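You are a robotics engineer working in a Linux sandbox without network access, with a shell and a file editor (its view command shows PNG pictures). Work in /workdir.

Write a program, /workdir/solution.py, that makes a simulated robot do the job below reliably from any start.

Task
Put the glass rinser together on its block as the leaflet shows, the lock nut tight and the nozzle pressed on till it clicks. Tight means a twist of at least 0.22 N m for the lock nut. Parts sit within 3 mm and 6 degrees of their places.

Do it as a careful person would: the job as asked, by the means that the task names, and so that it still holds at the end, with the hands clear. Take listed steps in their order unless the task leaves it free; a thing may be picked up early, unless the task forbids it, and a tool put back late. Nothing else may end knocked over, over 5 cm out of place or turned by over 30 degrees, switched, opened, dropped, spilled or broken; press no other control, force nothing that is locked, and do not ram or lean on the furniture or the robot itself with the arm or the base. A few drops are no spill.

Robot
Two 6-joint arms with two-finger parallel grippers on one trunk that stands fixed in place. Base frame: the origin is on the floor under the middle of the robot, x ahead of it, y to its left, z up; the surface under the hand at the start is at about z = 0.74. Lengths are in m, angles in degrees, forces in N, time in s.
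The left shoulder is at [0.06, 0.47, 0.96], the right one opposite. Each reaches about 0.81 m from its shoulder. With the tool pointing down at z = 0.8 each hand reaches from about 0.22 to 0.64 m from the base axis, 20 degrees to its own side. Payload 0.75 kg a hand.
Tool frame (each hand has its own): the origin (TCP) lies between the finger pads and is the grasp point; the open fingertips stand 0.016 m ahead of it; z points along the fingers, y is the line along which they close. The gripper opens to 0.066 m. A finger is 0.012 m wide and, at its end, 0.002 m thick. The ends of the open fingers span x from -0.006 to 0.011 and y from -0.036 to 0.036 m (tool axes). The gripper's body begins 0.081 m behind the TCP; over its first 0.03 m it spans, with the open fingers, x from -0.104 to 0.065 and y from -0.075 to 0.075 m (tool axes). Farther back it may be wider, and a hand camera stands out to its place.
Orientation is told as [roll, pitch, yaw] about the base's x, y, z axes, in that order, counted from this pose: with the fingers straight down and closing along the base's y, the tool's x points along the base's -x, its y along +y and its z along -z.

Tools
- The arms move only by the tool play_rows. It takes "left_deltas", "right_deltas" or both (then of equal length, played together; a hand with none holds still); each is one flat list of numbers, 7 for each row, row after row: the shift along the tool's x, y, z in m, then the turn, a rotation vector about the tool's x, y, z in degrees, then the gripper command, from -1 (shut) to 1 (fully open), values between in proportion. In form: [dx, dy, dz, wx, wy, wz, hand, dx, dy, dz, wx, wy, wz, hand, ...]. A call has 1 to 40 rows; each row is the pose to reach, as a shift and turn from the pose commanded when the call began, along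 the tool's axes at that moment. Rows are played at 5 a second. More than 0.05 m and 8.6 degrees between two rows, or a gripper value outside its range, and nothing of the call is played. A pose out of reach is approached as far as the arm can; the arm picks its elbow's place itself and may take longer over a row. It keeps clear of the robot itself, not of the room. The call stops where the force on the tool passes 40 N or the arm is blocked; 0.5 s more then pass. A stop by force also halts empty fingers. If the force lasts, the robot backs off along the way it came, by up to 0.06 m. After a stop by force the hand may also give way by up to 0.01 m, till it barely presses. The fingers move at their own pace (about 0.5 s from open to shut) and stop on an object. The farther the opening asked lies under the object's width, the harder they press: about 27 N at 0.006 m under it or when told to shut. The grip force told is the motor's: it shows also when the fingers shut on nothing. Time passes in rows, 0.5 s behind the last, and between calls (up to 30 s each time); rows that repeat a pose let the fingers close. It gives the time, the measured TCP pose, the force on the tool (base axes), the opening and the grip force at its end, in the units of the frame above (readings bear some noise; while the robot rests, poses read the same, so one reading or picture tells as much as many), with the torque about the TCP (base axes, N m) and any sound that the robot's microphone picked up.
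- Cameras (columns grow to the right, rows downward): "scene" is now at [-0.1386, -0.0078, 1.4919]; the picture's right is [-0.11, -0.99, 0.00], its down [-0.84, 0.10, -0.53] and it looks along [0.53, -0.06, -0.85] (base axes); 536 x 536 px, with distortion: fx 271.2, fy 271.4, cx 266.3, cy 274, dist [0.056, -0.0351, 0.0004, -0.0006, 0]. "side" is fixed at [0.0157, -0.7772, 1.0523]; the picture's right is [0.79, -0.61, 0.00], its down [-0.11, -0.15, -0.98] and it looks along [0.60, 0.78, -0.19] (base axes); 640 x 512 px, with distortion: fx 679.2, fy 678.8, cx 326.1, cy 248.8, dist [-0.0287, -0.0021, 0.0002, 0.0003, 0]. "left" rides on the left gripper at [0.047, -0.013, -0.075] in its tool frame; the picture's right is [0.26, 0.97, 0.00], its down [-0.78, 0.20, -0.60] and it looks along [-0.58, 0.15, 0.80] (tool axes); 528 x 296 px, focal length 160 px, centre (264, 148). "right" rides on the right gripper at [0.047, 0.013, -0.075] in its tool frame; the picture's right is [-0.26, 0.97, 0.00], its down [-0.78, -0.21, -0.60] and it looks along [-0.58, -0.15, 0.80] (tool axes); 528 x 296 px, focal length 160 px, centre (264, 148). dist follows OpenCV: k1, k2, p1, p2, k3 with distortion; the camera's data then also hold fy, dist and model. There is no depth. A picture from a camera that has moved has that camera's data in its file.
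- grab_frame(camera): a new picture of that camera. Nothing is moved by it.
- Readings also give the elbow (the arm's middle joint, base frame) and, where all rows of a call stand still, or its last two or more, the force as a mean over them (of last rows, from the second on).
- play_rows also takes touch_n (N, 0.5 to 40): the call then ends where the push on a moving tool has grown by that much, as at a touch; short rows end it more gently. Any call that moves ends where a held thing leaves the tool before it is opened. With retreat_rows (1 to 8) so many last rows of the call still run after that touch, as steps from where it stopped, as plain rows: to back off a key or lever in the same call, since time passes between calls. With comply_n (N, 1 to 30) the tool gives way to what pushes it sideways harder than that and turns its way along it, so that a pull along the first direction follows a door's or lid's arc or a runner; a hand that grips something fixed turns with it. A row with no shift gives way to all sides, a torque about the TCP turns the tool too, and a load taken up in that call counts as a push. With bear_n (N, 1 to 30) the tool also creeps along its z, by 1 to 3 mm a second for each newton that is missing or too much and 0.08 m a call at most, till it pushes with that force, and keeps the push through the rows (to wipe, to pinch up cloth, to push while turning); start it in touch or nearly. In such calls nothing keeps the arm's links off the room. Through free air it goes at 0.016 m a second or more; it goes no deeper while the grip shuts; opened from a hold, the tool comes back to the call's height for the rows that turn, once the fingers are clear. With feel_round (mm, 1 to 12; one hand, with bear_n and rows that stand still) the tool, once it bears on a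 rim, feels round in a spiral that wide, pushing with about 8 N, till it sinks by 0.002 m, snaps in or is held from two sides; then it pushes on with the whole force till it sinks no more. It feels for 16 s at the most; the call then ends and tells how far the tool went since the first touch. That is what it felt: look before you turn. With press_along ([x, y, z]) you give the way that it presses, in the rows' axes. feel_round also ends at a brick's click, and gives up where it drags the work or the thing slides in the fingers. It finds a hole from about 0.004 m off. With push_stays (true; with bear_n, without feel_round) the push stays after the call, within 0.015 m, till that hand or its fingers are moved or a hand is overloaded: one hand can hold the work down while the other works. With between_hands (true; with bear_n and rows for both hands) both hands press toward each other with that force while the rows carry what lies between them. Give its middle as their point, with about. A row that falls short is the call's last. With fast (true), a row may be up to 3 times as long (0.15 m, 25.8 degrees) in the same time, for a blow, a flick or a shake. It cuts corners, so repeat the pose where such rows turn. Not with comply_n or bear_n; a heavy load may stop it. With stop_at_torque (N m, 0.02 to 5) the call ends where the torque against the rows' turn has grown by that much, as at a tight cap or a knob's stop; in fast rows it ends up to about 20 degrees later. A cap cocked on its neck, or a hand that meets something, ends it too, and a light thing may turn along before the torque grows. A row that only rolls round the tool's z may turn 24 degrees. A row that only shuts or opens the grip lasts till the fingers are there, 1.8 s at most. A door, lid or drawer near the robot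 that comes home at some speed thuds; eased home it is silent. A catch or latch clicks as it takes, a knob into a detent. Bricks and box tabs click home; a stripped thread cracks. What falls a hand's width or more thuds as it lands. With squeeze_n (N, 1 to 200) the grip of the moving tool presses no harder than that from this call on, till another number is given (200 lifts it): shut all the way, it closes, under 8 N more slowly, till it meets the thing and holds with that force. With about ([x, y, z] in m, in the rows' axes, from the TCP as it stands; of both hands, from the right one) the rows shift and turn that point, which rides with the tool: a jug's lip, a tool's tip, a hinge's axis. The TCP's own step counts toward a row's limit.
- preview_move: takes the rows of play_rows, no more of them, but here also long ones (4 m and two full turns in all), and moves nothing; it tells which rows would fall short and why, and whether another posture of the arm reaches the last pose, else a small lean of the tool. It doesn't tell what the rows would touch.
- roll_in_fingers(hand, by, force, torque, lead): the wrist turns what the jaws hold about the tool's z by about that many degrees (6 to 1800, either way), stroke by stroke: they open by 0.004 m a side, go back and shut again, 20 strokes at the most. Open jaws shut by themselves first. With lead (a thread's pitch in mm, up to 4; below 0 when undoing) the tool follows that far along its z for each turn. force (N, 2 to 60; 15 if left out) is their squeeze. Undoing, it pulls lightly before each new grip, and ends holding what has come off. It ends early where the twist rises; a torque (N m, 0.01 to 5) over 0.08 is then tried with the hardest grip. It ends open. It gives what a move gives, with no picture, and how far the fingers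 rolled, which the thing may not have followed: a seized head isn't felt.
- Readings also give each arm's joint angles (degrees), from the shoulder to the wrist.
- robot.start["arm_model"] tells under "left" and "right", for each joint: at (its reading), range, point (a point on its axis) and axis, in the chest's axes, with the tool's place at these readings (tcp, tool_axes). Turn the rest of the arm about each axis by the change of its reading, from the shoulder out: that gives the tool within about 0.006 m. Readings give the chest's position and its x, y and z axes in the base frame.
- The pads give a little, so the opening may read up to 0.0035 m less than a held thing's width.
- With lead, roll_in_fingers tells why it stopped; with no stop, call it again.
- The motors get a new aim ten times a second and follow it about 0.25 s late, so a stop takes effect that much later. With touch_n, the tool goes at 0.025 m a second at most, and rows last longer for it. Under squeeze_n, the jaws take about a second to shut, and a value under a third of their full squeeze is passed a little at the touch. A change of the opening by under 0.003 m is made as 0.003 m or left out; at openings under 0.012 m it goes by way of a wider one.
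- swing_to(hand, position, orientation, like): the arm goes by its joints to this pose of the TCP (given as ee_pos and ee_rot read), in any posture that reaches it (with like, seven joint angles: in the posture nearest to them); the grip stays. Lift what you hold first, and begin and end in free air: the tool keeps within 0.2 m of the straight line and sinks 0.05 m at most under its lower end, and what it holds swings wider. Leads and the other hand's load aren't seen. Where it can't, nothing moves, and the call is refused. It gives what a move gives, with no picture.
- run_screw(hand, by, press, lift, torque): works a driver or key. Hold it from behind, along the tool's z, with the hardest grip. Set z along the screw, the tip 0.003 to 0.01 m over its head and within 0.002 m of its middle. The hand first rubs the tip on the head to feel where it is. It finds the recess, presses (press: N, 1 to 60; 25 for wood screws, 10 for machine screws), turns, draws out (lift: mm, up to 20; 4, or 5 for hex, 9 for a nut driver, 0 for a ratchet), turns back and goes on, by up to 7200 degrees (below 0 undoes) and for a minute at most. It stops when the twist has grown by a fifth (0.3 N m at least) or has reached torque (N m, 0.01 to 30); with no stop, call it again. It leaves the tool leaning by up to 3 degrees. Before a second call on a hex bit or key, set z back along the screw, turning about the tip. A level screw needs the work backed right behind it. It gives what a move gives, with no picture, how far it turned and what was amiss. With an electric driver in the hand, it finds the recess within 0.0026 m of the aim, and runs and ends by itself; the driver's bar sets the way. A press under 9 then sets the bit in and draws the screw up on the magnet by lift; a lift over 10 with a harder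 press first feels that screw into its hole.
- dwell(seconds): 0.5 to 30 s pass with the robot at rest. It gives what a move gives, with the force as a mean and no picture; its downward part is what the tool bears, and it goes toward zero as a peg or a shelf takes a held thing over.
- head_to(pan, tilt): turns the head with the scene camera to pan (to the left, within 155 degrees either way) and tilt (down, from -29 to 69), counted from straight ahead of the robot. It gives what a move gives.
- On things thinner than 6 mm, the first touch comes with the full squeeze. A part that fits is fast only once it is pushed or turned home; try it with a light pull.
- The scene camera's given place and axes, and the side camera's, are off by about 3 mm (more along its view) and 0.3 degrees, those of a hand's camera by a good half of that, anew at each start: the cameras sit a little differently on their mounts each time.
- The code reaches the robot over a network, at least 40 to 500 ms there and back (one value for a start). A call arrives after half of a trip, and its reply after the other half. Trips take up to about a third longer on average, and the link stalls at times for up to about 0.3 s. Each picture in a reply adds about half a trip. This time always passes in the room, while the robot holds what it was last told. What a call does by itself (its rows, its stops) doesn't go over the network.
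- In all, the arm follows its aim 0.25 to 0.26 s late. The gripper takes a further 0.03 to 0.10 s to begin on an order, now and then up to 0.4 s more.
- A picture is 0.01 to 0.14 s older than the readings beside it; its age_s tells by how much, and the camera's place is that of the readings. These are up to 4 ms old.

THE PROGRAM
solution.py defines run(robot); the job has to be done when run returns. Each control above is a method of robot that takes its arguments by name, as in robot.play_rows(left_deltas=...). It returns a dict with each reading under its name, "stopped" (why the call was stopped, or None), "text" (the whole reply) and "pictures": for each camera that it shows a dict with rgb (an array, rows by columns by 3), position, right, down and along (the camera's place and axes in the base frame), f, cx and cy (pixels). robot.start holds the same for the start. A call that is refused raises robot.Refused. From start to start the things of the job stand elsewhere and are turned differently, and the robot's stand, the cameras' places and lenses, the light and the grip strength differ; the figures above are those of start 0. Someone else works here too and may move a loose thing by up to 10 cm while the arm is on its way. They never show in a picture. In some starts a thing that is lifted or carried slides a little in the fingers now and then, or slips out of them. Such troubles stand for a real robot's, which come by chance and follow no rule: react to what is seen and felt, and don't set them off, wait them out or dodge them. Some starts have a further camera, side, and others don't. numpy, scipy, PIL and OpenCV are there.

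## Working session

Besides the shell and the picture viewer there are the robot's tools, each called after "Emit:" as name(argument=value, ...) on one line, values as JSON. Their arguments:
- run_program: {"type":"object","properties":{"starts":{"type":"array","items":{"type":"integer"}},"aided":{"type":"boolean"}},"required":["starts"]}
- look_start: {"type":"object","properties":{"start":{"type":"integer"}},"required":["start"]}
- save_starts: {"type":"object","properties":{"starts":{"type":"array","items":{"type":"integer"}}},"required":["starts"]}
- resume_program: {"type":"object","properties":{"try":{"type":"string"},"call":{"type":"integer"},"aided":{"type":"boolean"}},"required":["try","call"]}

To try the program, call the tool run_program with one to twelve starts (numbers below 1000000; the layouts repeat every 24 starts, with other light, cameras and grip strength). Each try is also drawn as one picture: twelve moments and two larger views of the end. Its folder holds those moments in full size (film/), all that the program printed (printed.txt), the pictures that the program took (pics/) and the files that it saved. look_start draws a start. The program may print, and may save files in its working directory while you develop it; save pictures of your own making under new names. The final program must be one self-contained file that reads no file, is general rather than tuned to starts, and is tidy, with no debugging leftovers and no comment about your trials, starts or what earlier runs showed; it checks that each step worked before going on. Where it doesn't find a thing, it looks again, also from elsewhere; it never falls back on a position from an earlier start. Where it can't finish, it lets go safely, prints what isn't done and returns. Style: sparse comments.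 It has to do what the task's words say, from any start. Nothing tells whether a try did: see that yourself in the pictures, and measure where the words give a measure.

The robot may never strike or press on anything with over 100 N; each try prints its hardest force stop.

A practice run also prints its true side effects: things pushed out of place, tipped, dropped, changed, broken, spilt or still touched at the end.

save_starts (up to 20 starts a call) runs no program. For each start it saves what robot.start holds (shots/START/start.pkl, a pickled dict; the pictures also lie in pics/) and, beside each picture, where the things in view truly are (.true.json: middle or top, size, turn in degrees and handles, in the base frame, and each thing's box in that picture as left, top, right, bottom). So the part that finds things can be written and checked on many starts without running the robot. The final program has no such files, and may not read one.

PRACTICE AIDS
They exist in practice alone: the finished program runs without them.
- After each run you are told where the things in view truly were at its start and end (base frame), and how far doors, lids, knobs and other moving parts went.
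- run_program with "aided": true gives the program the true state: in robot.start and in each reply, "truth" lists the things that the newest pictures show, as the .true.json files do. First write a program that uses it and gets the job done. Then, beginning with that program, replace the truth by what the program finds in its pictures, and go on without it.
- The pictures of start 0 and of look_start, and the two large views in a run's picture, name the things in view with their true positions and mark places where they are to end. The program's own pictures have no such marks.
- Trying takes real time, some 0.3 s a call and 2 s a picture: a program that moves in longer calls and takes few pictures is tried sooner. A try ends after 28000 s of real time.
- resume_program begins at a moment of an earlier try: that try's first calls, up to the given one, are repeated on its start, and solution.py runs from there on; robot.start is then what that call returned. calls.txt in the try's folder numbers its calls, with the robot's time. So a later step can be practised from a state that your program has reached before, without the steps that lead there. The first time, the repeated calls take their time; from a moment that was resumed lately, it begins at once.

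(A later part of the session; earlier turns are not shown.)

Emit:
run_program(starts=[60,61,69], aided=true)

```text
start 60: the program ran to its end; ended at 705 s after 366 calls; force stops 0; side effects: none; picture: runs/025_start60/film.png
truly, at the start (base frame, m): holding block middle [0.496, -0.068, 0.76], turned -85.0 degrees; valve body middle [0.454, 0.323, 0.765], turned -111.0 degrees; valve ball middle [0.492, 0.159, 0.75], turned 134.0 degrees; valve spring middle [0.563, 0.229, 0.753], turned 156.0 degrees; plunger middle [0.527, 0.314, 0.767], turned 16.0 degrees; rubber seal middle [0.538, 0.157, 0.755], turned -90.0 degrees; drip dish middle [0.593, -0.315, 0.754], turned -90.0 degrees; fibre washer middle [0.538, 0.079, 0.754], turned -90.0 degrees; rubber boot middle [0.511, 0.259, 0.752], turned -90.0 degrees; press star middle [0.472, -0.223, 0.76], turned -90.0 degrees; lock nut middle [0.648, 0.216, 0.75], turned 85.0 degrees; spray nozzle middle [0.463, -0.335, 0.756], turned -90.0 degrees; parts tray middle [0.538, 0.155, 0.748], turned -90.0 degrees; parts tray middle [0.538, -0.275, 0.751], turned -90.0 degrees
truly, at the end (base frame, m): holding block middle [0.34, -0.005, 0.76], turned -87.0 degrees; valve body middle [0.34, -0.005, 0.791], turned -147.0 degrees; valve ball middle [0.338, -0.005, 0.776], turned 92.0 degrees; valve spring middle [0.339, -0.005, 0.791], turned 122.0 degrees; plunger middle [0.341, -0.005, 0.827], turned -27.0 degrees; rubber seal middle [0.34, -0.005, 0.798], turned -70.0 degrees; drip dish middle [0.34, -0.006, 0.81], turned -47.0 degrees; fibre washer middle [0.34, -0.006, 0.805], turned -67.0 degrees; rubber boot middle [0.511, 0.259, 0.752], turned -90.0 degrees; press star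 middle [0.472, -0.223, 0.76], turned -90.0 degrees; lock nut middle [0.34, -0.005, 0.821], turned 32.0 degrees; spray nozzle middle [0.463, -0.335, 0.756], turned -90.0 degrees; parts tray middle [0.538, -0.275, 0.751], turned -90.0 degrees; parts tray middle [0.538, 0.155, 0.748], turned -90.0 degrees
Stopped: deltas must be a list of 7 to 280 entries. Not done: tighten the nut, fit the boot, fit the star, fit the nozzle, stand the nozzle upright, put the block back

start 61: the program ran to its end; ended at 257 s after 137 calls; force stops 0; side effects: none; picture: runs/025_start61/film.png
truly, at the start (base frame, m): holding block middle [0.489, -0.062, 0.76], turned -81.0 degrees; valve body middle [0.402, 0.317, 0.765], turned 1.0 degrees; valve ball middle [0.453, 0.308, 0.746], turned -164.0 degrees; valve spring middle [0.416, 0.249, 0.753], turned 47.0 degrees; plunger middle [0.547, 0.323, 0.767], turned -56.0 degrees; rubber seal middle [0.538, 0.157, 0.755], turned -90.0 degrees; drip dish middle [0.593, -0.315, 0.754], turned -90.0 degrees; fibre washer middle [0.538, 0.079, 0.754], turned -90.0 degrees; rubber boot middle [0.486, 0.225, 0.752], turned 43.0 degrees; press star middle [0.472, -0.223, 0.76], turned -90.0 degrees; lock nut middle [0.61, 0.133, 0.75], turned -108.0 degrees; spray nozzle middle [0.463, -0.335, 0.756], turned -90.0 degrees; parts tray middle [0.538, -0.275, 0.751], turned -90.0 degrees; parts tray middle [0.538, 0.155, 0.748], turned -90.0 degrees
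truly, at the end (base frame, m): holding block middle [0.347, 0.004, 0.76], turned -76.0 degrees; valve body middle [0.344, 0.171, 0.765], turned -28.0 degrees; valve ball middle [0.453, 0.308, 0.746], turned -164.0 degrees; valve spring middle [0.416, 0.249, 0.753], turned 47.0 degrees; plunger middle [0.547, 0.323, 0.767], turned -56.0 degrees; rubber seal middle [0.538, 0.157, 0.755], turned -90.0 degrees; drip dish middle [0.593, -0.315, 0.754], turned -90.0 degrees; fibre washer middle [0.538, 0.079, 0.754], turned -90.0 degrees; rubber boot middle [0.486, 0.225, 0.752], turned 43.0 degrees; press star middle [0.472, -0.223, 0.76], turned -90.0 degrees; lock nut middle [0.61, 0.133, 0.75], turned -108.0 degrees; spray nozzle middle [0.463, -0.335, 0.756], turned -90.0 degrees; parts tray middle [0.538, -0.275, 0.751], turned -90.0 degrees; parts tray middle [0.538, 0.155, 0.748], turned -90.0 degrees
Stopped: the body catches on the block. Not done: fit the body, fit the ball, fit the spring, fit the plunger, fit the seal, fit the dish, fit the washer, fit the nut, tighten the nut, fit the boot, fit the star, fit the nozzle, stand the nozzle upright, put the block back

start 69: the program ran to its end; ended at 955 s after 495 calls; force stops 0; side effects: none; picture: runs/025_start69/film.png
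truly, at the start (base frame, m): holding block middle [0.502, -0.011, 0.76], turned -92.0 degrees; valve body middle [0.458, 0.135, 0.769], turned -90.0 degrees; valve spring middle [0.415, 0.224, 0.753], turned -108.0 degrees; plunger middle [0.498, 0.365, 0.767], turned -9.0 degrees; rubber seal middle [0.538, 0.207, 0.755], turned -90.0 degrees; drip dish middle [0.592, -0.272, 0.754], turned -95.0 degrees; fibre washer middle [0.538, 0.129, 0.754], turned -90.0 degrees; rubber boot middle [0.608, 0.212, 0.752], turned 78.0 degrees; press star middle [0.48, -0.17, 0.76], turned -95.0 degrees; lock nut middle [0.57, 0.367, 0.746], turned 172.0 degrees; spray nozzle middle [0.461, -0.28, 0.756], turned -95.0 degrees; parts tray middle [0.541, -0.227, 0.751], turned -95.0 degrees
truly, at the end (base frame, m): holding block middle [0.337, -0.005, 0.76], turned -95.0 degrees; valve body middle [0.336, -0.006, 0.791], turned -95.0 degrees; valve spring middle [0.336, -0.005, 0.791], turned 171.0 degrees; plunger middle [0.336, -0.007, 0.827], turned -65.0 degrees; rubber seal middle [0.336, -0.005, 0.798], turned -144.0 degrees; drip dish middle [0.336, -0.005, 0.81], turned -51.0 degrees; fibre washer middle [0.336, -0.006, 0.805], turned -63.0 degrees; rubber boot middle [0.608, 0.212, 0.752], turned 78.0 degrees; press star middle [0.48, -0.17, 0.76], turned -95.0 degrees; lock nut middle [0.336, -0.006, 0.821], turned 125.0 degrees; spray nozzle middle [0.461, -0.28, 0.756], turned -95.0 degrees; parts tray middle [0.541, -0.227, 0.751], turned -95.0 degrees; parts tray middle [0.538, 0.205, 0.748], turned -90.0 degrees
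Stopped: deltas must be a list of 7 to 280 entries. Not done: tighten the nut, fit the boot, fit the star, fit the nozzle, stand the nozzle upright, put the block back
```

```bash
cd /workdir; wc -l src/*.py; cat src/job.py
```

```text
   139 src/arm.py
    33 src/devlog.py
    44 src/devtail.py
    27 src/exp1.py
    15 src/exp10.py
    20 src/exp11.py
     7 src/exp12.py
    11 src/exp13.py
    21 src/exp14.py
    28 src/exp2.py
    28 src/exp3.py
    18 src/exp4.py
    14 src/exp5.py
   113 src/exp6.py
    25 src/exp7.py
   118 src/exp8.py
    36 src/exp9.py
   106 src/grasp.py
   506 src/job.py
   108 src/kin.py
   215 src/search.py
    57 src/shapes.py
    26 src/simplearm.py
   358 src/vis.py
  2073 total

# ---------------------------------------------------------------- the job
# Where a hand looks from its tray's middle (forward, outward), from how far, with what turn and lean.
TRAY_LOOKS = [(-0.14, 0.13, 0.2, 0, 0), (-0.04, 0.15, 0.18, -35, 0), (-0.04, 0.04, 0.22, -10, 15),
              (0, 0, 0.17, 20, 0), (-0.1, -0.02, 0.17, 45, 0)]
NUT_SEAT, PITCH, TIGHT = 67 * MM, 2 * MM, 0.33


class Stuck(Exception):
    """The job cannot go on."""


class Job:
    def __init__(self, robot):
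        self.robot, self.bench = robot, Bench()
        self.arms = {hand: Arm(robot, hand) for hand in SIDE}
        self.arm, self.held, self.stack_views = self.arms['left'], None, []
        self.home, self.bore, self.tries = None, 0.0, 0

    # ------------------------------------------------------------ moving and looking
    def look(self, camera=None):
        camera = camera or self.arm.hand
        picture = self.robot.grab_frame(camera=camera)['pictures'][camera]
        return View(camera, picture, {hand: (arm.linkage, arm.q, arm.width) for hand, arm in self.arms.items()})

    def lifted(self, T, height):
        """The pose raised till the hand and its load are over that height, and drawn back into reach."""
        points = gripper(self.arm.opening) + ([apply(self.held.pose, self.held.shape.skin)] if self.held else [])
        T = shifted(T, UP * max(height - apply(T, np.vstack(points))[:, 2].min(), 0))
        while stretch(self.arm.hand, T) > REACH + 6 * MM:
            T = shifted(T, 2 * MM * unit(shoulder(self.arm.hand) - T[:3, 3] + HAND * T[:3, 2]) * [1, 1, 0])
        return T

    def travel(self, goal):
        arm = self.arm
        height = self.bench.ceiling(arm.target[:3, 3], goal[:3, 3]) + 0.02
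        up, over = self.lifted(arm.target, height), self.lifted(goal, height)
        first, last = arm.linkage.readings(up), arm.linkage.readings(over)
        t = np.linspace(0, 1, int(max(np.linalg.norm((over - up)[:3, 3]) / 0.027, abs(last - first).max() / 5 / DEG)) + 3)
        way = [self.lifted(frame(arm.linkage.tool(first + s * (last - first))[:3, :3], (up + s * (over - up))[:3, 3]), height)
               for s in (3 * t ** 2 - 2 * t ** 3)[1:]]
        arm.follow(eased(arm.target, up, 0.15) + way + eased(over, goal, 0.1))

    def look_at(self, p, distance, turn=0, lean=0):
        T = facing(self.arm.hand, p, distance, turn * DEG * SIDE[self.arm.hand], lean * DEG)
        self.travel(self.lifted(T, self.bench.ceiling(p, T[:3, 3]) + 0.02))
        return self.look()

    def rest_pose(self, hand):
        return tool_pose([0.33, 0.47 * SIDE[hand], 0.93], 0)

    def park(self):
        self.travel(self.rest_pose(self.arm.hand))

    def use(self, hand):
        if hand != self.arm.hand:
            self.park()
            self.arm, self.stack_views = self.arms[hand], []

    def nearer_hand(self, p):
        return 'left' if p[1] > 0 else 'right'

    def survey(self):
        bench, views = self.bench, []
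        for hand, arm in self.arms.items():
            arm.swing(self.rest_pose(hand))
        self.robot.head_to(pan=(0, 12, -12)[self.tries % 3], tilt=52 - 2 * self.tries)
        if not bench.lay_out(self.look('scene')):
            raise Mishap('the trays and the block were not found')
        for hand in ('right', 'left'):
            self.use(hand)
            views += [self.look_at(bench[hand + ' tray'].pose[:3, 3] + [x, y * SIDE[hand], 0], far, turn + 7 * self.tries, lean)
                      for x, y, far, turn, lean in TRAY_LOOKS]
            views += [self.look_at(bench['block'].middle, 0.15, -25, 10), self.look_at(STATION, 0.13, 50)]
            bench.hue(views[-1], 'teal')
        quality = bench.calibrate(views)
        say('calibrated', np.array(quality) * 100, *[np.degrees(a.linkage.offsets.value) for a in self.arms.values()])  # dev
        if min(quality) < 0.6:
            for arm in self.arms.values():
                arm.linkage = Linkage(arm.hand, arm.linkage.told_mount)
            raise Mishap('the hand cameras do not agree with the arms')
        for name in COLOURS:
            if name in PARTS:
                hand = PARTS[name].hand
                side = SIDE[hand] * (BENCH[:, 1] - bench['block'].middle[1]) > -0.07
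                bench.find(name, [view for view in views if view.name == hand], side, 0.4)
                report(bench, name)  # dev
        marks = [t for t in bench if t.name not in ('leaflet', 'spring', 'nozzle', 'plunger', 'star')]
        for mark in marks:
            mark.put(mark.pose, [4 * MM, 4 * MM, 0, 0, 0, 2 * DEG])
        unknowns = [u for arm in self.arms.values() for u in (arm.linkage.offsets, arm.linkage.foot_error)]
        adjust(list(product(views, marks)), unknowns + [mark.motion for mark in marks], (2, 1.5, 1.2), bench)
        self.home = bench['block'].pose[:3, 3]

    def recheck(self, views, but):
        """Keep up with loose parts that have been moved."""
        bench = self.bench
        for name in COLOURS:
            if name != but and name not in bench.stack and name in bench.things:
                shown = [view for view in views if Sighting(view, bench[name], bench).share > 0.7]
                place = bench[name].middle
                if shown and near(place, 0.15, bench[but].middle) and bench.fit(bench[name], shown) < 0.4:
                    bench.find(name, views, near(place, 0.13), 0.5)
                    say('  moved?', name); report(bench, name)  # dev

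    def inspect(self, name):
        """Look at a part from close by, where it was last seen."""
        place = self.bench[name].middle
        far = 0.08 + 1.3 * SHAPES[name].radius
        views = [self.look_at(place, far, turn + 10 * self.tries) for turn in (-40, 25)]
        found = self.bench.find(name, views, near(place, 0.025), 0.5)
        report(self.bench, name)  # dev
        if found:
            self.recheck(views, name)
            return views
        if self.bench.find(name, views, near(place, 0.15), 0.45) is None:
            self.search(name, place)

    def search(self, name, place):
        """Look over the table from other places, the nearest first."""
        spots = [np.array([x, y, TABLE]) for x in (0.3, 0.42, 0.54) for y in np.arange(-0.5, 0.51, 0.2)]
        for spot in sorted(spots, key=lambda p: np.linalg.norm(p - place + [0.04, 0, 0])):
            self.use(self.nearer_hand(spot))
            views = [self.look_at(spot, 0.17, turn + 10 * self.tries) for turn in (-30, 30)]
            found = self.bench.find(name, views, near(spot, 0.22), 0.5)
            say('  search', spot * 1e3); report(self.bench, name)  # dev
            if found:
                return
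        raise Stuck(f'the {name} is nowhere to be seen')

    def approach(self, name, hand):
        """Find a loose thing with the hand that is to take it. Gives the close views of it."""
        for _ in range(5):
            if name not in self.bench.things:
                self.search(name, self.bench[hand + ' tray'].middle)
            place = self.bench[name].middle
            self.use(hand if near(shoulder(hand), 0.62, place) else self.nearer_hand(place))
            views = self.inspect(name)
            if views:
                return views
        raise Mishap(f'the {name} was not found')

    # ------------------------------------------------------------ the block
    def fetch_block(self):
        """Draw the block by its pocket to where both hands reach straight down on it."""
        for _ in range(4):
            self.approach('block', self.nearer_hand(self.home))
            arm, start = self.arm, self.bench['block'].pose[:3, 3]
            if near(STATION, 0.012, start):
                return
            corner = np.array([STATION[0], start[1], TABLE])
            way = np.vstack([np.linspace(start, corner, 20), np.linspace(corner, STATION, 10)])
            loose = [t for t in self.bench if t.name in PARTS and near(t.middle, t.shape.radius + 0.067, way).any()]
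            if loose:
                self.pick(loose[0].name)
                self.set_aside()
                continue
            stops = [start, corner + 0.014 * unit(corner - start)]
            if not near(STATION, 0.008, corner):
                stops += [corner, STATION + 0.012 * unit(STATION - corner)]
            poses = [facing(arm.hand, p + UP * 0.038, 8 * MM) for p in stops]
            arm.opening = 0.01
            self.travel(shifted(poses[0], UP * 0.02))
            arm.move(poses[0], speed=0.04)
            arm.move(*poses[1:], speed=0.08)
            eased_off = shifted(arm.pose, 4 * MM * unit(stops[-2] - stops[-1]))
            arm.move(eased_off, shifted(eased_off, UP * 0.03), speed=0.06)
            arm.opening = OPEN
        raise Mishap('the block does not come along')

    def shove(self, start, end):
        """Push the block by its side, between the open fingers."""
        way = unit(end - start)
        poses = [facing(self.arm.hand, p + UP * 0.016, TIP[2], lean=30 * DEG, yaw=np.arctan2(way[1], way[0]))
                 for p in (start - 0.08 * way, start - 0.055 * way, end - 0.052 * way, end - 0.085 * way)]
        self.travel(poses[0])
        self.arm.move(*poses[1:], speed=0.04)

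    def return_block(self):
        start = self.bench['nut'].pose[:3, 3] * [1, 1, 0] + UP * TABLE
        corner = np.array([start[0], self.home[1], TABLE])
        if not near(corner, 0.012, start):
            self.use('right' if corner[1] > start[1] else 'left')
            self.shove(start, corner)
        self.use(self.nearer_hand(self.home))
        self.look(); say('  corner', corner * 1e3, tr('block'), tr('nut'))  # dev
        self.shove(corner, self.home - [0.01, 0, 0])
        self.look(); say('  home', self.home * 1e3, tr('block'), tr('nut'))  # dev

    # ------------------------------------------------------------ carrying
    def pick(self, name):
        part, bench = PARTS[name], self.bench
        views = self.approach(name, part.hand)
        arm, thing = self.arm, bench[name]
        hold, arm.opening = best_hold(arm.hand, thing, bench, (1.5 - 0.5 * self.tries) * MM)
        self.travel(shifted(thing.pose @ hold, UP * 0.025))
        views.append(self.look())
        edges = bench.fit(thing, views[-1:], 2 * MM, rise=0)
        say('  over', name, edges, off(thing))  # dev
        if edges < 0.4:
            raise Mishap(f'the {name} has been moved')
        goal = thing.pose @ hold
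        arm.settle(goal, TIP, MM, UP * 0.008, tries=4)
        edges = bench.fit(thing, [self.look()], 2 * MM, rise=0)
        say('  at', name, edges, off(thing))  # dev
        arm.grip(0, squeeze_n=part.squeeze)
        say('  grip', arm.width / MM, arm.reply[arm.hand + '_finger_force'])  # dev
        if not 0.75 * part.width - 1.5 < arm.width / MM < part.width + 2.5:
            raise Mishap(f'the {name} is not in the fingers')
        missed = apply(inverse(arm.pose), apply(thing.pose @ hold, PAD)) - PAD
        thing.put(shifted(inverse(hold), missed * [1, 0, 1]))
        thing.hand, self.held = arm.hand, thing
        arm.move(shifted(goal, UP * 0.025), speed=0.05)
        self.check_hold()

    def check_hold(self):
        """See how the part lies in the fingers."""
        thing, view = self.held, self.look()
        if self.arm.width / MM < 0.6 * PARTS[thing.name].width - 1:
            raise Mishap(f'the {thing.name} has slipped out')
        droops = thing.name == 'dish'
        spread = [2 * MM, 0.4 * MM, MM, (4 if droops else 1) * DEG, (2 if thing.name == 'nozzle' else 5) * DEG,
                  2 * DEG * (thing.name in ('body', 'star', 'dish'))]
        if thing.name == 'ball':
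            spread[3:] = 0, 0, 0
        before = thing.pose
        for wide in (1, 3):
            thing.put(before, np.multiply(spread, wide), frame(p=PAD))
            moves = grid((2.5 * MM * wide, 0.6 * MM), 0, (2 * MM * wide, MM), (8 * DEG, 0.7 * DEG) if droops else 0,
                         (8 * DEG * wide, 2 * DEG) if thing.name == 'star' or wide > 1 and spread[4] else 0, 0)
            thing.motion.value = moves[sweep(thing, [view], moves, self.bench).argmax()]
            adjust([(view, thing)], [thing.motion], (3, 2, 1.5, 1.2), self.bench)
            edges = agreement(thing, [view], self.bench)
            say('  in hand', thing.motion.value * np.r_[[1e3] * 3, [57.3] * 3], edges, off(thing, view))  # dev
            if edges > 0.45:
                break
        return view

    def let_go(self):
        arm, thing = self.arm, self.held
        if thing:
            thing.hand, self.held = None, None
            thing.put(arm.pose @ thing.pose)
        if arm.opening == 0:
            arm.grip(np.clip(arm.width + 0.01, 0.014, OPEN))
        arm.move(self.lifted(arm.target, self.bench.ceiling(arm.target[:3, 3], arm.target[:3, 3]) + 0.012), speed=0.06)
        arm.opening = OPEN

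    def set_aside(self):
        """Put the part down on the free table: upright if the hold allows it, else with its top toward the arm."""
        arm, thing = self.arm, self.held
        others = self.bench.obstacles(thing)
        spot = max((np.array([0.34, y * SIDE[arm.hand], TABLE]) for y in (0.17, 0.21, 0.25, 0.29, 0.33)),
                   key=lambda p: min(np.linalg.norm((others - p)[:, :2], axis=1).min(), 0.06))
        tilt = 0 if slant(inverse(thing.pose)) < 40 * DEG or thing.name not in LYING else LYING[thing.name] * DEG
        poses = [frame(rot_z(bearing(arm.hand, spot)) @ rot_y(-tilt) @ rot_z(yaw), spot) @ inverse(thing.pose)
                 for yaw in np.arange(0, 360, 5) * DEG]
        T = min(poses, key=lambda T: strain(arm.hand, T) + slant(T) / DEG)
        T = shifted(T, UP * (TABLE + MM - apply(T, np.vstack(gripper(arm.width) + [apply(thing.pose, thing.shape.skin)]))[:, 2].min()))
        self.travel(shifted(T, UP * 0.01))
        arm.move(T, speed=0.03)
        self.let_go()

    # ------------------------------------------------------------ the stack
    def view_stack(self):
        """Look down on the stack, and bring what is on it up to date."""
        bench = self.bench
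        axis = bench[[name for name in ('block', 'body', 'nut') if name in bench.stack][-1]].pose[:3, 3]
        T = self.lifted(facing(self.arm.hand, axis, 0), bench.ceiling(axis, axis) + 0.02)
        self.stack_views = []
        for ahead in (0.038, 0):
            self.travel(self.lifted(T @ frame(p=[-ahead, 0, 0]), 0))
            self.stack_views.append(self.look())
        for name in bench.stack:
            if name not in ('ball', 'spring') and max(Sighting(v, bench[name], bench).share for v in self.stack_views) > 0.15:
                edges = bench.fit(bench[name], self.stack_views, 3 * MM, 0, 3 * DEG * (name in ('plunger', 'star')))
                say('  stack', name, edges, off(bench[name]))  # dev

    def seated(self, name):
        """Whether the part is to be seen in its place."""
        bench, part = self.bench, PARTS[name]
        last_seen = bench.things.get(name)
        foot = bench[part.on].pose @ frame(p=UP * (TABLE + part.seat * MM - bench[part.on].pose[2, 3]))
        turn = heading(last_seen.pose if name == 'star' and last_seen else foot)
        thing = bench.things[name] = Thing(name, SHAPES[name], frame(rot_z(turn), foot[:3, 3]))
        bench.stack.append(name)
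        self.view_stack()
        views = self.stack_views
        if name in ('body', 'ball', 'spring'):
            mouth = apply(bench['body'].pose, grid((3 * MM, MM), (3 * MM, MM), 0) + UP * 0.049)
            red, green, _ = np.mean([np.log(sample(v.rgb, v.project(mouth)) / bench.whites[v.name] + 6) for v in views], (0, 1))
            say('  bore', float(red - green), 'before', float(self.bore))  # dev
        if name in ('ball', 'spring'):
            there = (red - green - self.bore) * (1 if name == 'ball' else -1) > 0.08
        else:
            seat = thing.pose
            thing.put(seat, np.ones(6))
            moves = grid((1.5 * MM, 0.5 * MM), (1.5 * MM, 0.5 * MM), (18 * MM, MM), 0, 0, 0)
            thing.motion.value = moves[sweep(thing, views, moves, bench).argmax()]
            edges = bench.fit(thing, views, MM, 2 * MM, 3 * DEG)
            high = thing.pose[2, 3] - seat[2, 3]
            say('  SEATED?', name, 'edges', edges, 'high', high / MM, off(thing))  # dev
            thing.put(seat)
            there = agreement(thing, views, bench) > 0.3
        if there and name in ('body', 'ball'):
            self.bore = red - green
        if not there:
            bench.stack.pop()
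            bench.things[name] = last_seen or thing
        return there

    def insert(self):
        arm, thing, bench = self.arm, self.held, self.bench
        part, base = PARTS[thing.name], bench[PARTS[thing.name].on]
        entry = TABLE + part.entry * MM

        def on_axis(z):
            return apply(base.pose, UP * (z - base.pose[2, 3]))

        def at(z):
            """The tool's pose that has the part's foot there, upright."""
            return frame(turn, on_axis(z)) @ inverse(thing.pose)

        yaws = heading(base.pose) + np.arange(0, 360, 60 if thing.name == 'body' else 10) * DEG
        turn, _ = setting(arm.hand, thing.pose, on_axis(entry), yaws)
        top = max(entry, base.pose[2, 3] + base.shape.height)
        self.travel(self.lifted(at(top), bench.ceiling(base.middle, base.middle) + 0.012))
        self.check_hold()
        arm.move(at(top + 0.01), speed=0.06)
        for z in sorted({round(top, 3), round(entry, 3)}, reverse=True):
            view = self.check_hold()
            probe = Thing(base.name, base.shape, base.pose); say('  base shift', bench.fit(probe, [view], 2 * MM, 0), (probe.pose - base.pose)[:2, 3] / MM)  # dev
            arm.settle(at(z + 2.5 * MM), thing.pose[:3, 3], 0.5 * MM, UP * 0.006)
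        for depth in sorted({min(4, part.depth), part.depth}):
            arm.move(at(entry - depth * MM), speed=0.025)
            self.check_hold()
            short = apply(arm.pose, thing.pose[:3, 3])[2] - (entry - depth * MM)
            say('  down', depth, 'short', short / MM, arm.miss(PAD) / MM, arm.reply[arm.hand + '_contact_force'])  # dev
            if short > 3 * MM and depth == 4:
                raise Mishap(f'the {thing.name} catches on the {base.name}')

    def mount(self, name):
        if not self.held:
            self.use(PARTS[name].hand)
            if self.tries and self.seated(name):
                return
            if not self.stack_views:
                self.view_stack()
            self.pick(name)
        while not fit_to_mount(self.arm.hand, name, inverse(self.held.pose)):
            self.set_aside()
            raise Mishap(f'the {name} had to be taken anew')
        self.keep(name + '_held')  # dev
        self.insert()
        if name == 'nozzle':
            self.click()
        self.let_go()
        if not self.seated(name):
            raise Mishap(f'the {name} is not in its place')

    # ------------------------------------------------------------ nut and nozzle
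    def straddle(self, p, roll, opening, within):
        """Bring the fingertips down on both sides of p, with the wrist at this roll."""
        arm = self.arm
        arm.opening = opening
        arm.roll(roll - arm.goal[5], 110 * DEG)
        arm.settle(tool_pose(p + UP * TIP[2], bearing(arm.hand, p) - roll), TIP * UP, within, UP * 0.008)

    def grip_nut(self, roll):
        arm, nut = self.arm, self.bench['nut']
        arm.grip(0.058)
        arm.roll(roll - arm.goal[5], 110 * DEG)
        edges = self.bench.fit(nut, [self.look()], 4 * MM, 0.3 * MM)
        say('  nut', edges, off(nut))  # dev
        p = nut.pose[:3, 3]
        self.straddle(np.r_[p[:2], max(p[2], TABLE + NUT_SEAT) + 2.5 * MM], roll, 0.058, 0.8 * MM)
        arm.grip(0, squeeze_n=200)
        if not 0.033 < arm.width < 0.0385:
            raise Mishap('the nut is not in the fingers')

    def over_nut(self):
        p = self.bench['nut'].pose[:3, 3]
        self.travel(tool_pose(p + UP * (TIP[2] + 8 * MM), bearing(self.arm.hand, p)))

    def screw(self):
        self.use('left')
        arm, nut, idle = self.arm, self.bench['nut'], []
        self.over_nut()
        for _ in range(10):
            self.grip_nut(-150 * DEG)
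            arm.roll(300 * DEG, 45 * DEG, stop_at_torque=0.15)
            stiff = arm.reply['stopped'] or idle and arm.twist > np.median(idle) + 0.15
            say('  stroke', arm.q[5] / DEG, arm.twist, arm.width / MM, arm.reply['stopped'])  # dev
            idle += [] if stiff else [arm.twist]
            sunk = min(PITCH * (arm.q[5] / DEG + 150) / 360, nut.pose[2, 3] - TABLE - NUT_SEAT)
            nut.put(shifted(nut.pose, -UP * sunk))
            if stiff:
                self.recover()
                self.over_nut()
                if self.tighten(np.median(idle or [0.1])):
                    self.let_go()
                    nut.put(shifted(nut.pose, UP * (TABLE + NUT_SEAT - nut.pose[2, 3])))
                    self.view_stack()
                    return
        raise Mishap('the nut does not get tight')

    def tighten(self, idle):
        """Turn in small steps, bearing down so that the block does not turn along."""
        arm, twists = self.arm, [0]
        self.grip_nut(-90 * DEG)
        arm.press(5, 10, 15)
        while min(twists[-2:]) < TIGHT and len(twists) < (35 if max(twists) > 0.15 else 20):
            arm.roll((2 if max(twists) > 0.12 else 5) * DEG, 10 * DEG)
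            twists.append(arm.twist - idle)
        self.look(); say('  twists', np.array(twists) * 100, 'idle', idle, tr('nut'), tr('body'), tr('block'))  # dev
        arm.roll(-DEG, 10 * DEG)
        arm.press(10, 0, -3)
        return min(twists[-2:]) >= TIGHT

    def click(self):
        arm, nozzle = self.arm, self.held
        foot = nozzle.pose[:3, 3]
        arm.move(shifted(arm.target, (self.bench['nut'].pose[:3, 3] - apply(arm.target, foot)) * [1, 1, 0]), speed=0.01)
        self.keep('click')  # dev
        for force in range(2, 21, 2):
            arm.trim = np.clip(arm.trim - 0.5 * (arm.miss(foot) * [1, 1, 0]) @ rot_z(arm.goal[0]), -8 * MM, 8 * MM)
            arm.press(force, force)
            clicked, high = 'heard' in arm.reply['text'], apply(arm.pose, foot)[2] - TABLE - PARTS['nozzle'].seat * MM
            self.look(); say('  press', force, 'high', high / MM, arm.miss(foot) / MM, arm.reply[arm.hand + '_contact_force'], tr('nozzle'), tr('plunger'))  # dev
            if clicked or high < -3 * MM:
                break
        arm.press(force / 2, 0, -3)
        if not clicked:
            raise Mishap('the nozzle has not clicked')

    def straighten(self):
        """Pressing may leave the plunger leaning in its bore; stand it up by the nozzle."""
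        for _ in range(4):
            axis = self.bench['nut'].pose[:3, 3]
            say('  lean', (self.bench['nozzle'].middle - axis)[:2] / MM)  # dev
            if near(axis, MM, self.bench['nozzle'].middle):
                return
            p = np.r_[axis[:2], TABLE + 0.109]
            self.travel(tool_pose(p + UP * 0.04, bearing(self.arm.hand, p)))
            for roll in (0, 90 * DEG):
                self.straddle(p, roll, 0.03, 0.4 * MM)
                self.arm.grip(0, squeeze_n=15)
                self.arm.press(4, 8, 8)
                self.arm.press(4, 0, -3)
                self.arm.grip(0.03)
            self.let_go()
            self.view_stack()

    # ------------------------------------------------------------ the whole
    def recover(self):
        """Get clear after a mishap, with the part if it is still held."""
        arm = self.arm
        if self.held and arm.width / MM > 0.6 * PARTS[self.held.name].width - 1:
            arm.move(self.lifted(arm.target, self.bench.ceiling(arm.target[:3, 3], arm.target[:3, 3]) + 0.012), speed=0.06)
        else:
            self.let_go()
        arm.swing(shifted(arm.target, UP * 0.008))

    def attempt(self, step, *arguments):
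        for self.tries in range(5):
            try:
                if self.tries:
                    self.recover()
                return step(*arguments)
            except (Mishap, self.robot.Refused) as mishap:
                reason = str(mishap)
                say('MISHAP', reason)  # dev
        raise Stuck(reason)

    def steps(self):
        yield 'find the parts', self.survey
        yield 'bring the block within reach', self.fetch_block
        for name in PARTS:
            yield f'fit the {name}', self.mount, name
            if name == 'nut':
                yield 'tighten the nut', self.screw
        yield 'stand the nozzle upright', self.straighten
        yield 'put the block back', self.return_block

    def leave(self):
        if self.held:
            self.set_aside()
        self.let_go()
        self.park()


def run(robot):
    job = Job(robot)
    todo = list(job.steps())
    todo = job.resume(todo)  # dev
    try:
        while todo:
            job.keep(todo[0][0])  # dev
            job.attempt(*todo[0][1:])
            todo.pop(0)
    except Stuck as reason:
        print(f'Stopped: {reason}. Not done: ' + ', '.join(step[0] for step in todo))
    try:
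        job.attempt(job.leave)
    except Stuck as reason:
        print(f'The hand is not parked: {reason}')
```

```bash
cd /workdir; cat src/arm.py src/grasp.py
```

```text
# ---------------------------------------------------------------- arms
SAG = np.array([0, 2.55, 2.1, 3, 3, 0]) * DEG
FRICTION = np.array([0.3, 0.25, 0.25, 0.05, 0.1, 0.2]) * DEG
LOAD_FRICTION = np.array([0, 1.0, 0.8, 0, 0, 0]) * DEG
STIFFNESS = np.array([90, 265, 227, 40, 37, 20])
OPEN = 0.066


class Mishap(Exception):
    """A step went wrong, and may be tried again."""


def between(start, goal, shares):
    turn, shift = rotvec(goal[:3, :3] @ start[:3, :3].T), goal[:3, 3] - start[:3, 3]
    return [frame(rot(turn * s) @ start[:3, :3], start[:3, 3] + shift * s) for s in shares]


def steps(start, goal, length, angle):
    step = inverse(start) @ goal
    return int(np.ceil(max(np.linalg.norm(step[:3, 3]) / length, np.linalg.norm(rotvec(step[:3, :3])) / angle, 1e-6)))


def eased(start, goal, speed):
    t = np.linspace(0, 1, max(steps(start, goal, speed * 0.2 / 1.5, 7 * DEG / 1.5), 2) + 1)[1:]
    return between(start, goal, 3 * t ** 2 - 2 * t ** 3)


class Arm:
    """Brings a soft arm to true poses, by aiming ahead of its sag and friction."""

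    def __init__(self, robot, hand):
        self.robot, self.hand, self.reply = robot, hand, robot.start
        picture = robot.start['pictures'][hand]
        self.linkage = Linkage(hand, inverse(read_pose(robot.start, hand)) @ camera_pose(picture))
        self.aim, self.goal, self.opening = self.q, self.q, OPEN
        self.trim, self.way, self.borne = np.zeros(3), np.zeros(6), np.zeros(6)

    @property
    def q(self):
        return joints(self.hand, read_pose(self.reply, self.hand))

    @property
    def pose(self):
        return self.linkage.tool(self.q)

    @property
    def target(self):
        return self.linkage.tool(self.goal)

    @property
    def width(self):
        return self.reply[self.hand + '_grip_width']

    @property
    def twist(self):
        return self.reply[self.hand + '_moment'][2]

    def lead(self, q, push=0.0):
        """How far the aim has to lie ahead of the joints, for them to go on turning and to push down by that much."""
        tool, points, axes = chain(self.hand, q)
        lever = np.cross(axes, points[3] + 0.1 * tool[:3, 2] - points)[:, 2]
        return (SAG * lever + self.way * (FRICTION + LOAD_FRICTION * abs(lever)) - self.borne -
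                push * np.cross(axes, tool[:3, 3] - points)[:, 2] / STIFFNESS)

    def command(self, control, **arguments):
        self.reply = getattr(self.robot, control)(**arguments)
        if self.reply['stopped']:
            self.aim, self.goal, self.way = self.q, self.q, np.zeros(6)
            self.borne = self.borne + self.lead(self.q)
            if 'stop_at_torque' not in arguments:
                raise Mishap(self.reply['stopped'])

    def play(self, aims, turn=8.3 * DEG, **options):
        start = last = forward(self.hand, self.aim)
        poses = []
        for T in [forward(self.hand, aim) for aim in aims]:
            poses += between(last, T, np.linspace(0, 1, steps(last, T, 0.048, turn) + 1)[1:])
            last = T
        for first in range(0, len(poses), 40):
            rows = []
            for T in poses[first:first + 40]:
                step = inverse(start) @ T
                rows += [*step[:3, 3], *np.degrees(rotvec(step[:3, :3])), 2 * self.opening / OPEN - 1]
            self.command('play_rows', **{self.hand + '_deltas': [float(v) for v in rows]}, **options)
            start = T
        self.aim = aims[-1]

    def follow(self, poses, pushes=0.0, rest=1, **options):
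        last, aims = self.goal, []
        for T, push in zip(poses, np.broadcast_to(pushes, len(poses))):
            self.goal = self.linkage.readings(T)
            turning = abs(self.goal - last) > 0.02 * DEG
            self.way, last = np.where(turning, np.sign(self.goal - last), self.way), np.where(turning, self.goal, last)
            q = self.linkage.readings(shifted(T, rot_z(self.goal[0]) @ self.trim))
            aims.append(q + self.lead(q, push))
        self.robot.note.update(goal=self.goal, way=self.way, aim=aims[-1], hand=self.hand, trim=self.trim)  # dev
        self.play(aims + aims[-1:] * rest, **options)

    def move(self, *goals, speed=0.2, **options):
        self.follow(sum((eased(a, b, speed) for a, b in zip((self.target,) + goals, goals)), []), **options)

    def miss(self, point):
        return apply(self.pose, point) - apply(self.target, point)

    def settle(self, goal, point, within, hop, tries=6):
        """Come down on the goal again and again, till this point of the tool lands close enough to its place."""
        aside = rot_z(self.goal[0])[:, 1] * 0.3 * MM
        for _ in range(tries):
            self.move(shifted(goal, hop + aside), goal, speed=0.03)
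            miss = self.miss(point)
            self.trim = np.clip(self.trim - 0.5 * np.clip(miss @ rot_z(self.goal[0]), -3 * MM, 3 * MM), -6 * MM, 6 * MM)
            say('    settle', miss @ rot_z(self.goal[0]) / MM, 'trim', self.trim / MM)  # dev
            if np.linalg.norm(miss * [1, 1, 0.4]) < within:
                break

    def press(self, *forces):
        """Bear down with one force after the other, from the height that the tool has reached."""
        here = shifted(self.target, UP * self.miss(np.zeros(3)))
        self.goal = self.linkage.readings(shifted(here, UP * 5 * MM))
        self.follow([here] * len(forces), forces)

    def swing(self, goal):
        self.goal, self.way = self.linkage.readings(goal), np.zeros(6)
        self.borne, self.trim = np.zeros(6), np.zeros(3)
        self.aim = self.goal + self.lead(self.goal)
        T = forward(self.hand, self.aim)
        angles = Rotation.from_matrix(T[:3, :3] @ DOWN_POSE).as_euler('xyz', degrees=True)
        self.command('swing_to', hand=self.hand, position=T[:3, 3].tolist(), orientation=angles.tolist())

    def roll(self, by, rate, **options):
        rows = [[0, 0, 0, 0, 0, float(a / DEG), 2 * self.opening / OPEN - 1]
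                for a in np.linspace(0, by, int(np.ceil(abs(by) / (0.2 * rate))) + 1)[1:]]
        self.aim, self.goal = self.aim + np.eye(6)[5] * by, self.goal + np.eye(6)[5] * by
        self.command('play_rows', **{self.hand + '_deltas': sum(rows, [])}, **options)

    def grip(self, opening, **options):
        self.opening = opening
        self.play([self.aim] * 2, **options)

# ---------------------------------------------------------------- holds
# hand: the one that looks for it first; width, pad: its width and the pads' height where it is held;
# on: the part that it goes on; entry, depth, seat: the height over the table where its foot meets that part,
# how far it is led on from there, and where it ends. In mm and N.
Part = namedtuple('Part', 'hand width pad squeeze on entry depth seat')
PARTS = {'body': Part('left', 25, 37, 25, 'block', 40, 10, 26),
         'ball': Part('left', 12, 6, 8, 'body', 76, 0, 30),
         'spring': Part('left', 12, 12, 6, 'body', 76, 5, 42),
         'plunger': Part('left', 9, 45, 15, 'body', 76, 14, 60),
         'seal': Part('left', 50, 1.5, 5, 'body', 76, 16, 56),
         'dish': Part('right', 4, 10, 27, 'body', 76, 12, 60),
         'washer': Part('left', 40, 1, 10, 'body', 76, 6, 64),
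         'nut': Part('left', 38, 7, 20, 'body', 76, 3, 75),
         'boot': Part('left', 27, 9, 6, 'plunger', 96, 12, 79),
         'star': Part('right', 7, 2, 27, 'plunger', 114, 14, 95.5),
         'nozzle': Part('right', 17, 9, 27, 'plunger', 114, 4, 104)}
TIP, PAD = np.array([1, 0, 16.6]) * MM, np.array([1, 0, 12.6]) * MM
HOUSINGS = [np.array(list(product(*spans))) * MM for spans in (((-104, 68), (-75, 75), (-150, -81)),
                                                                ((30, 68), (-38, 38), (-81, -62)))]
REACH = 0.586
STATION = np.array([0.335, 0.005, TABLE])


def gripper(*openings):
    """Convex pieces that hold the hand while its fingers go between these openings; the blades come first."""
    return [np.vstack([both_fingers(piece, w)[side] for w in openings]) for piece in FINGER for side in (0, 1)] + HOUSINGS


def slant(T):
    return np.arccos(np.clip(-T[2, 2], -1, 1))


def strain(hand, T):
    """How awkward a pose is for the arm."""
    q = joints(hand, T) / DEG
    if stretch(hand, T) > REACH or not 15 < q[4] < 115 or abs(q[3]) > 100 or abs(q[5]) > 125:
        return np.inf
    return 0.03 * abs(q[5]) + 0.03 * abs(q[3]) + 0.3 * max(35 - q[4], 0)


def facing(hand, p, distance, turn=0.0, lean=0.0, yaw=None):
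    """The tool pointing at p from that far, leaning more if the arm's reach asks for it."""
    for tilt in np.arange(lean, 70 * DEG, DEG):
        T = tool_pose(p, bearing(hand, p) if yaw is None else yaw, tilt) @ frame(rot_z(-turn), [0, 0, -distance])
        if stretch(hand, T) < REACH - 5 * MM:
            break
    return T


def setting(hand, held, p, yaws=np.arange(0, 360, 10) * DEG):
    """The easiest turn in which the hand can hold a part upright over p, and its strain."""
    strains = [strain(hand, frame(rot_z(yaw), p + UP * 0.012) @ inverse(held)) for yaw in yaws]
    return rot_z(yaws[np.argmin(strains)]), min(strains)


def holds(hand, thing):
    """Tool poses in the part's own frame, with the pads on it."""
    pad = UP * PARTS[thing.name].pad * MM
    for yaw in np.arange(0, 360, 72 if thing.name == 'star' else 10) * DEG:
        out = {'dish': [0, 0.0622 * SIDE[hand], 0], 'star': [0.023, 0, 0]}.get(thing.name, [0, 0, 0])
        for lean in np.arange(-20, 45, 4) if upright(thing.pose) else np.arange(-135, 136, 5):
            yield tool_pose(pad + rot_z(yaw) @ out, yaw, lean * DEG) @ frame(p=-PAD)


def fit_to_mount(hand, name, hold):
    """Whether the part can go on the stack as it is held."""
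    steep = slant(hold) < {'nozzle': 10, 'spring': 58, 'plunger': 58, 'body': 58, 'boot': 52}.get(name, 45) * DEG
    return steep and setting(hand, inverse(hold), STATION + UP * PARTS[name].entry * MM)[1] < 20


def best_hold(hand, thing, bench, clear_of_floor):
    """The hold and the opening that keep the hand farthest from other things, at the least lean."""
    width, options = PARTS[thing.name].width * MM, []
    floor = bench.floor(thing.middle[None], thing.name)[0]
    points = bench.obstacles(thing)
    points = points[near(thing.middle, 0.2, points)]
    for gap, gap_cost in ((6 * MM, 0), (3.5 * MM, 4)):
        opening = max(width + 2 * gap, 13 * MM)
        pieces = gripper(width, opening)
        planes = [ConvexHull(piece).equations for piece in pieces]
        for hold, aside in product(holds(hand, thing), (0, -2.5, 2.5)):
            T = thing.pose @ hold @ frame(p=[aside * MM, 0, 0])
            if slant(T) < 45 * DEG and abs(T[2, 1]) < 0.4:
                lift = max(floor + clear_of_floor - apply(T, np.vstack(pieces[:2]))[:, 2].min(), 0)
                T = shifted(T, UP * lift)
                cost = (strain(hand, shifted(T, UP * 0.02)) + (0.1 * slant(T) + 0.2 * slant(hold)) / DEG +
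                        30 * abs(T[2, 1]) + 0.4 * (lift / MM) ** 2 + 2 * abs(aside) + gap_cost)
                if cost < np.inf and apply(T, np.vstack(pieces[2:]))[:, 2].min() > floor + 8 * MM:
                    options.append((cost, T, opening, planes))
    best = np.inf, None, None
    for cost, T, opening, planes in sorted(options, key=lambda option: option[0]):
        if cost > best[0]:
            break
        seen, hold = apply(inverse(T), points), inverse(thing.pose) @ T
        clear = min((seen @ p[:, :3].T + p[:, 3]).max(1).min() - 3 * MM * (k > 1) for k, p in enumerate(planes))
        cost += 1.5 * max(5 - clear / MM, 0) ** 2
        if cost < best[0]:
            cost += 25 * (not fit_to_mount(hand, thing.name, hold))
        if cost < best[0]:
            best = cost, hold, opening
            info = clear / MM, slant(T) / DEG, slant(hold) / DEG, joints(hand, T)[5] / DEG, opening / MM, apply(hold, PAD) / MM  # dev
    if best[1] is None:
        raise Mishap(f'the {thing.name} lies out of reach')
    say('  hold cost', best[0], 'clear, slant, lean, q5, opening, pad', *info)  # dev
    return best[1:]
```

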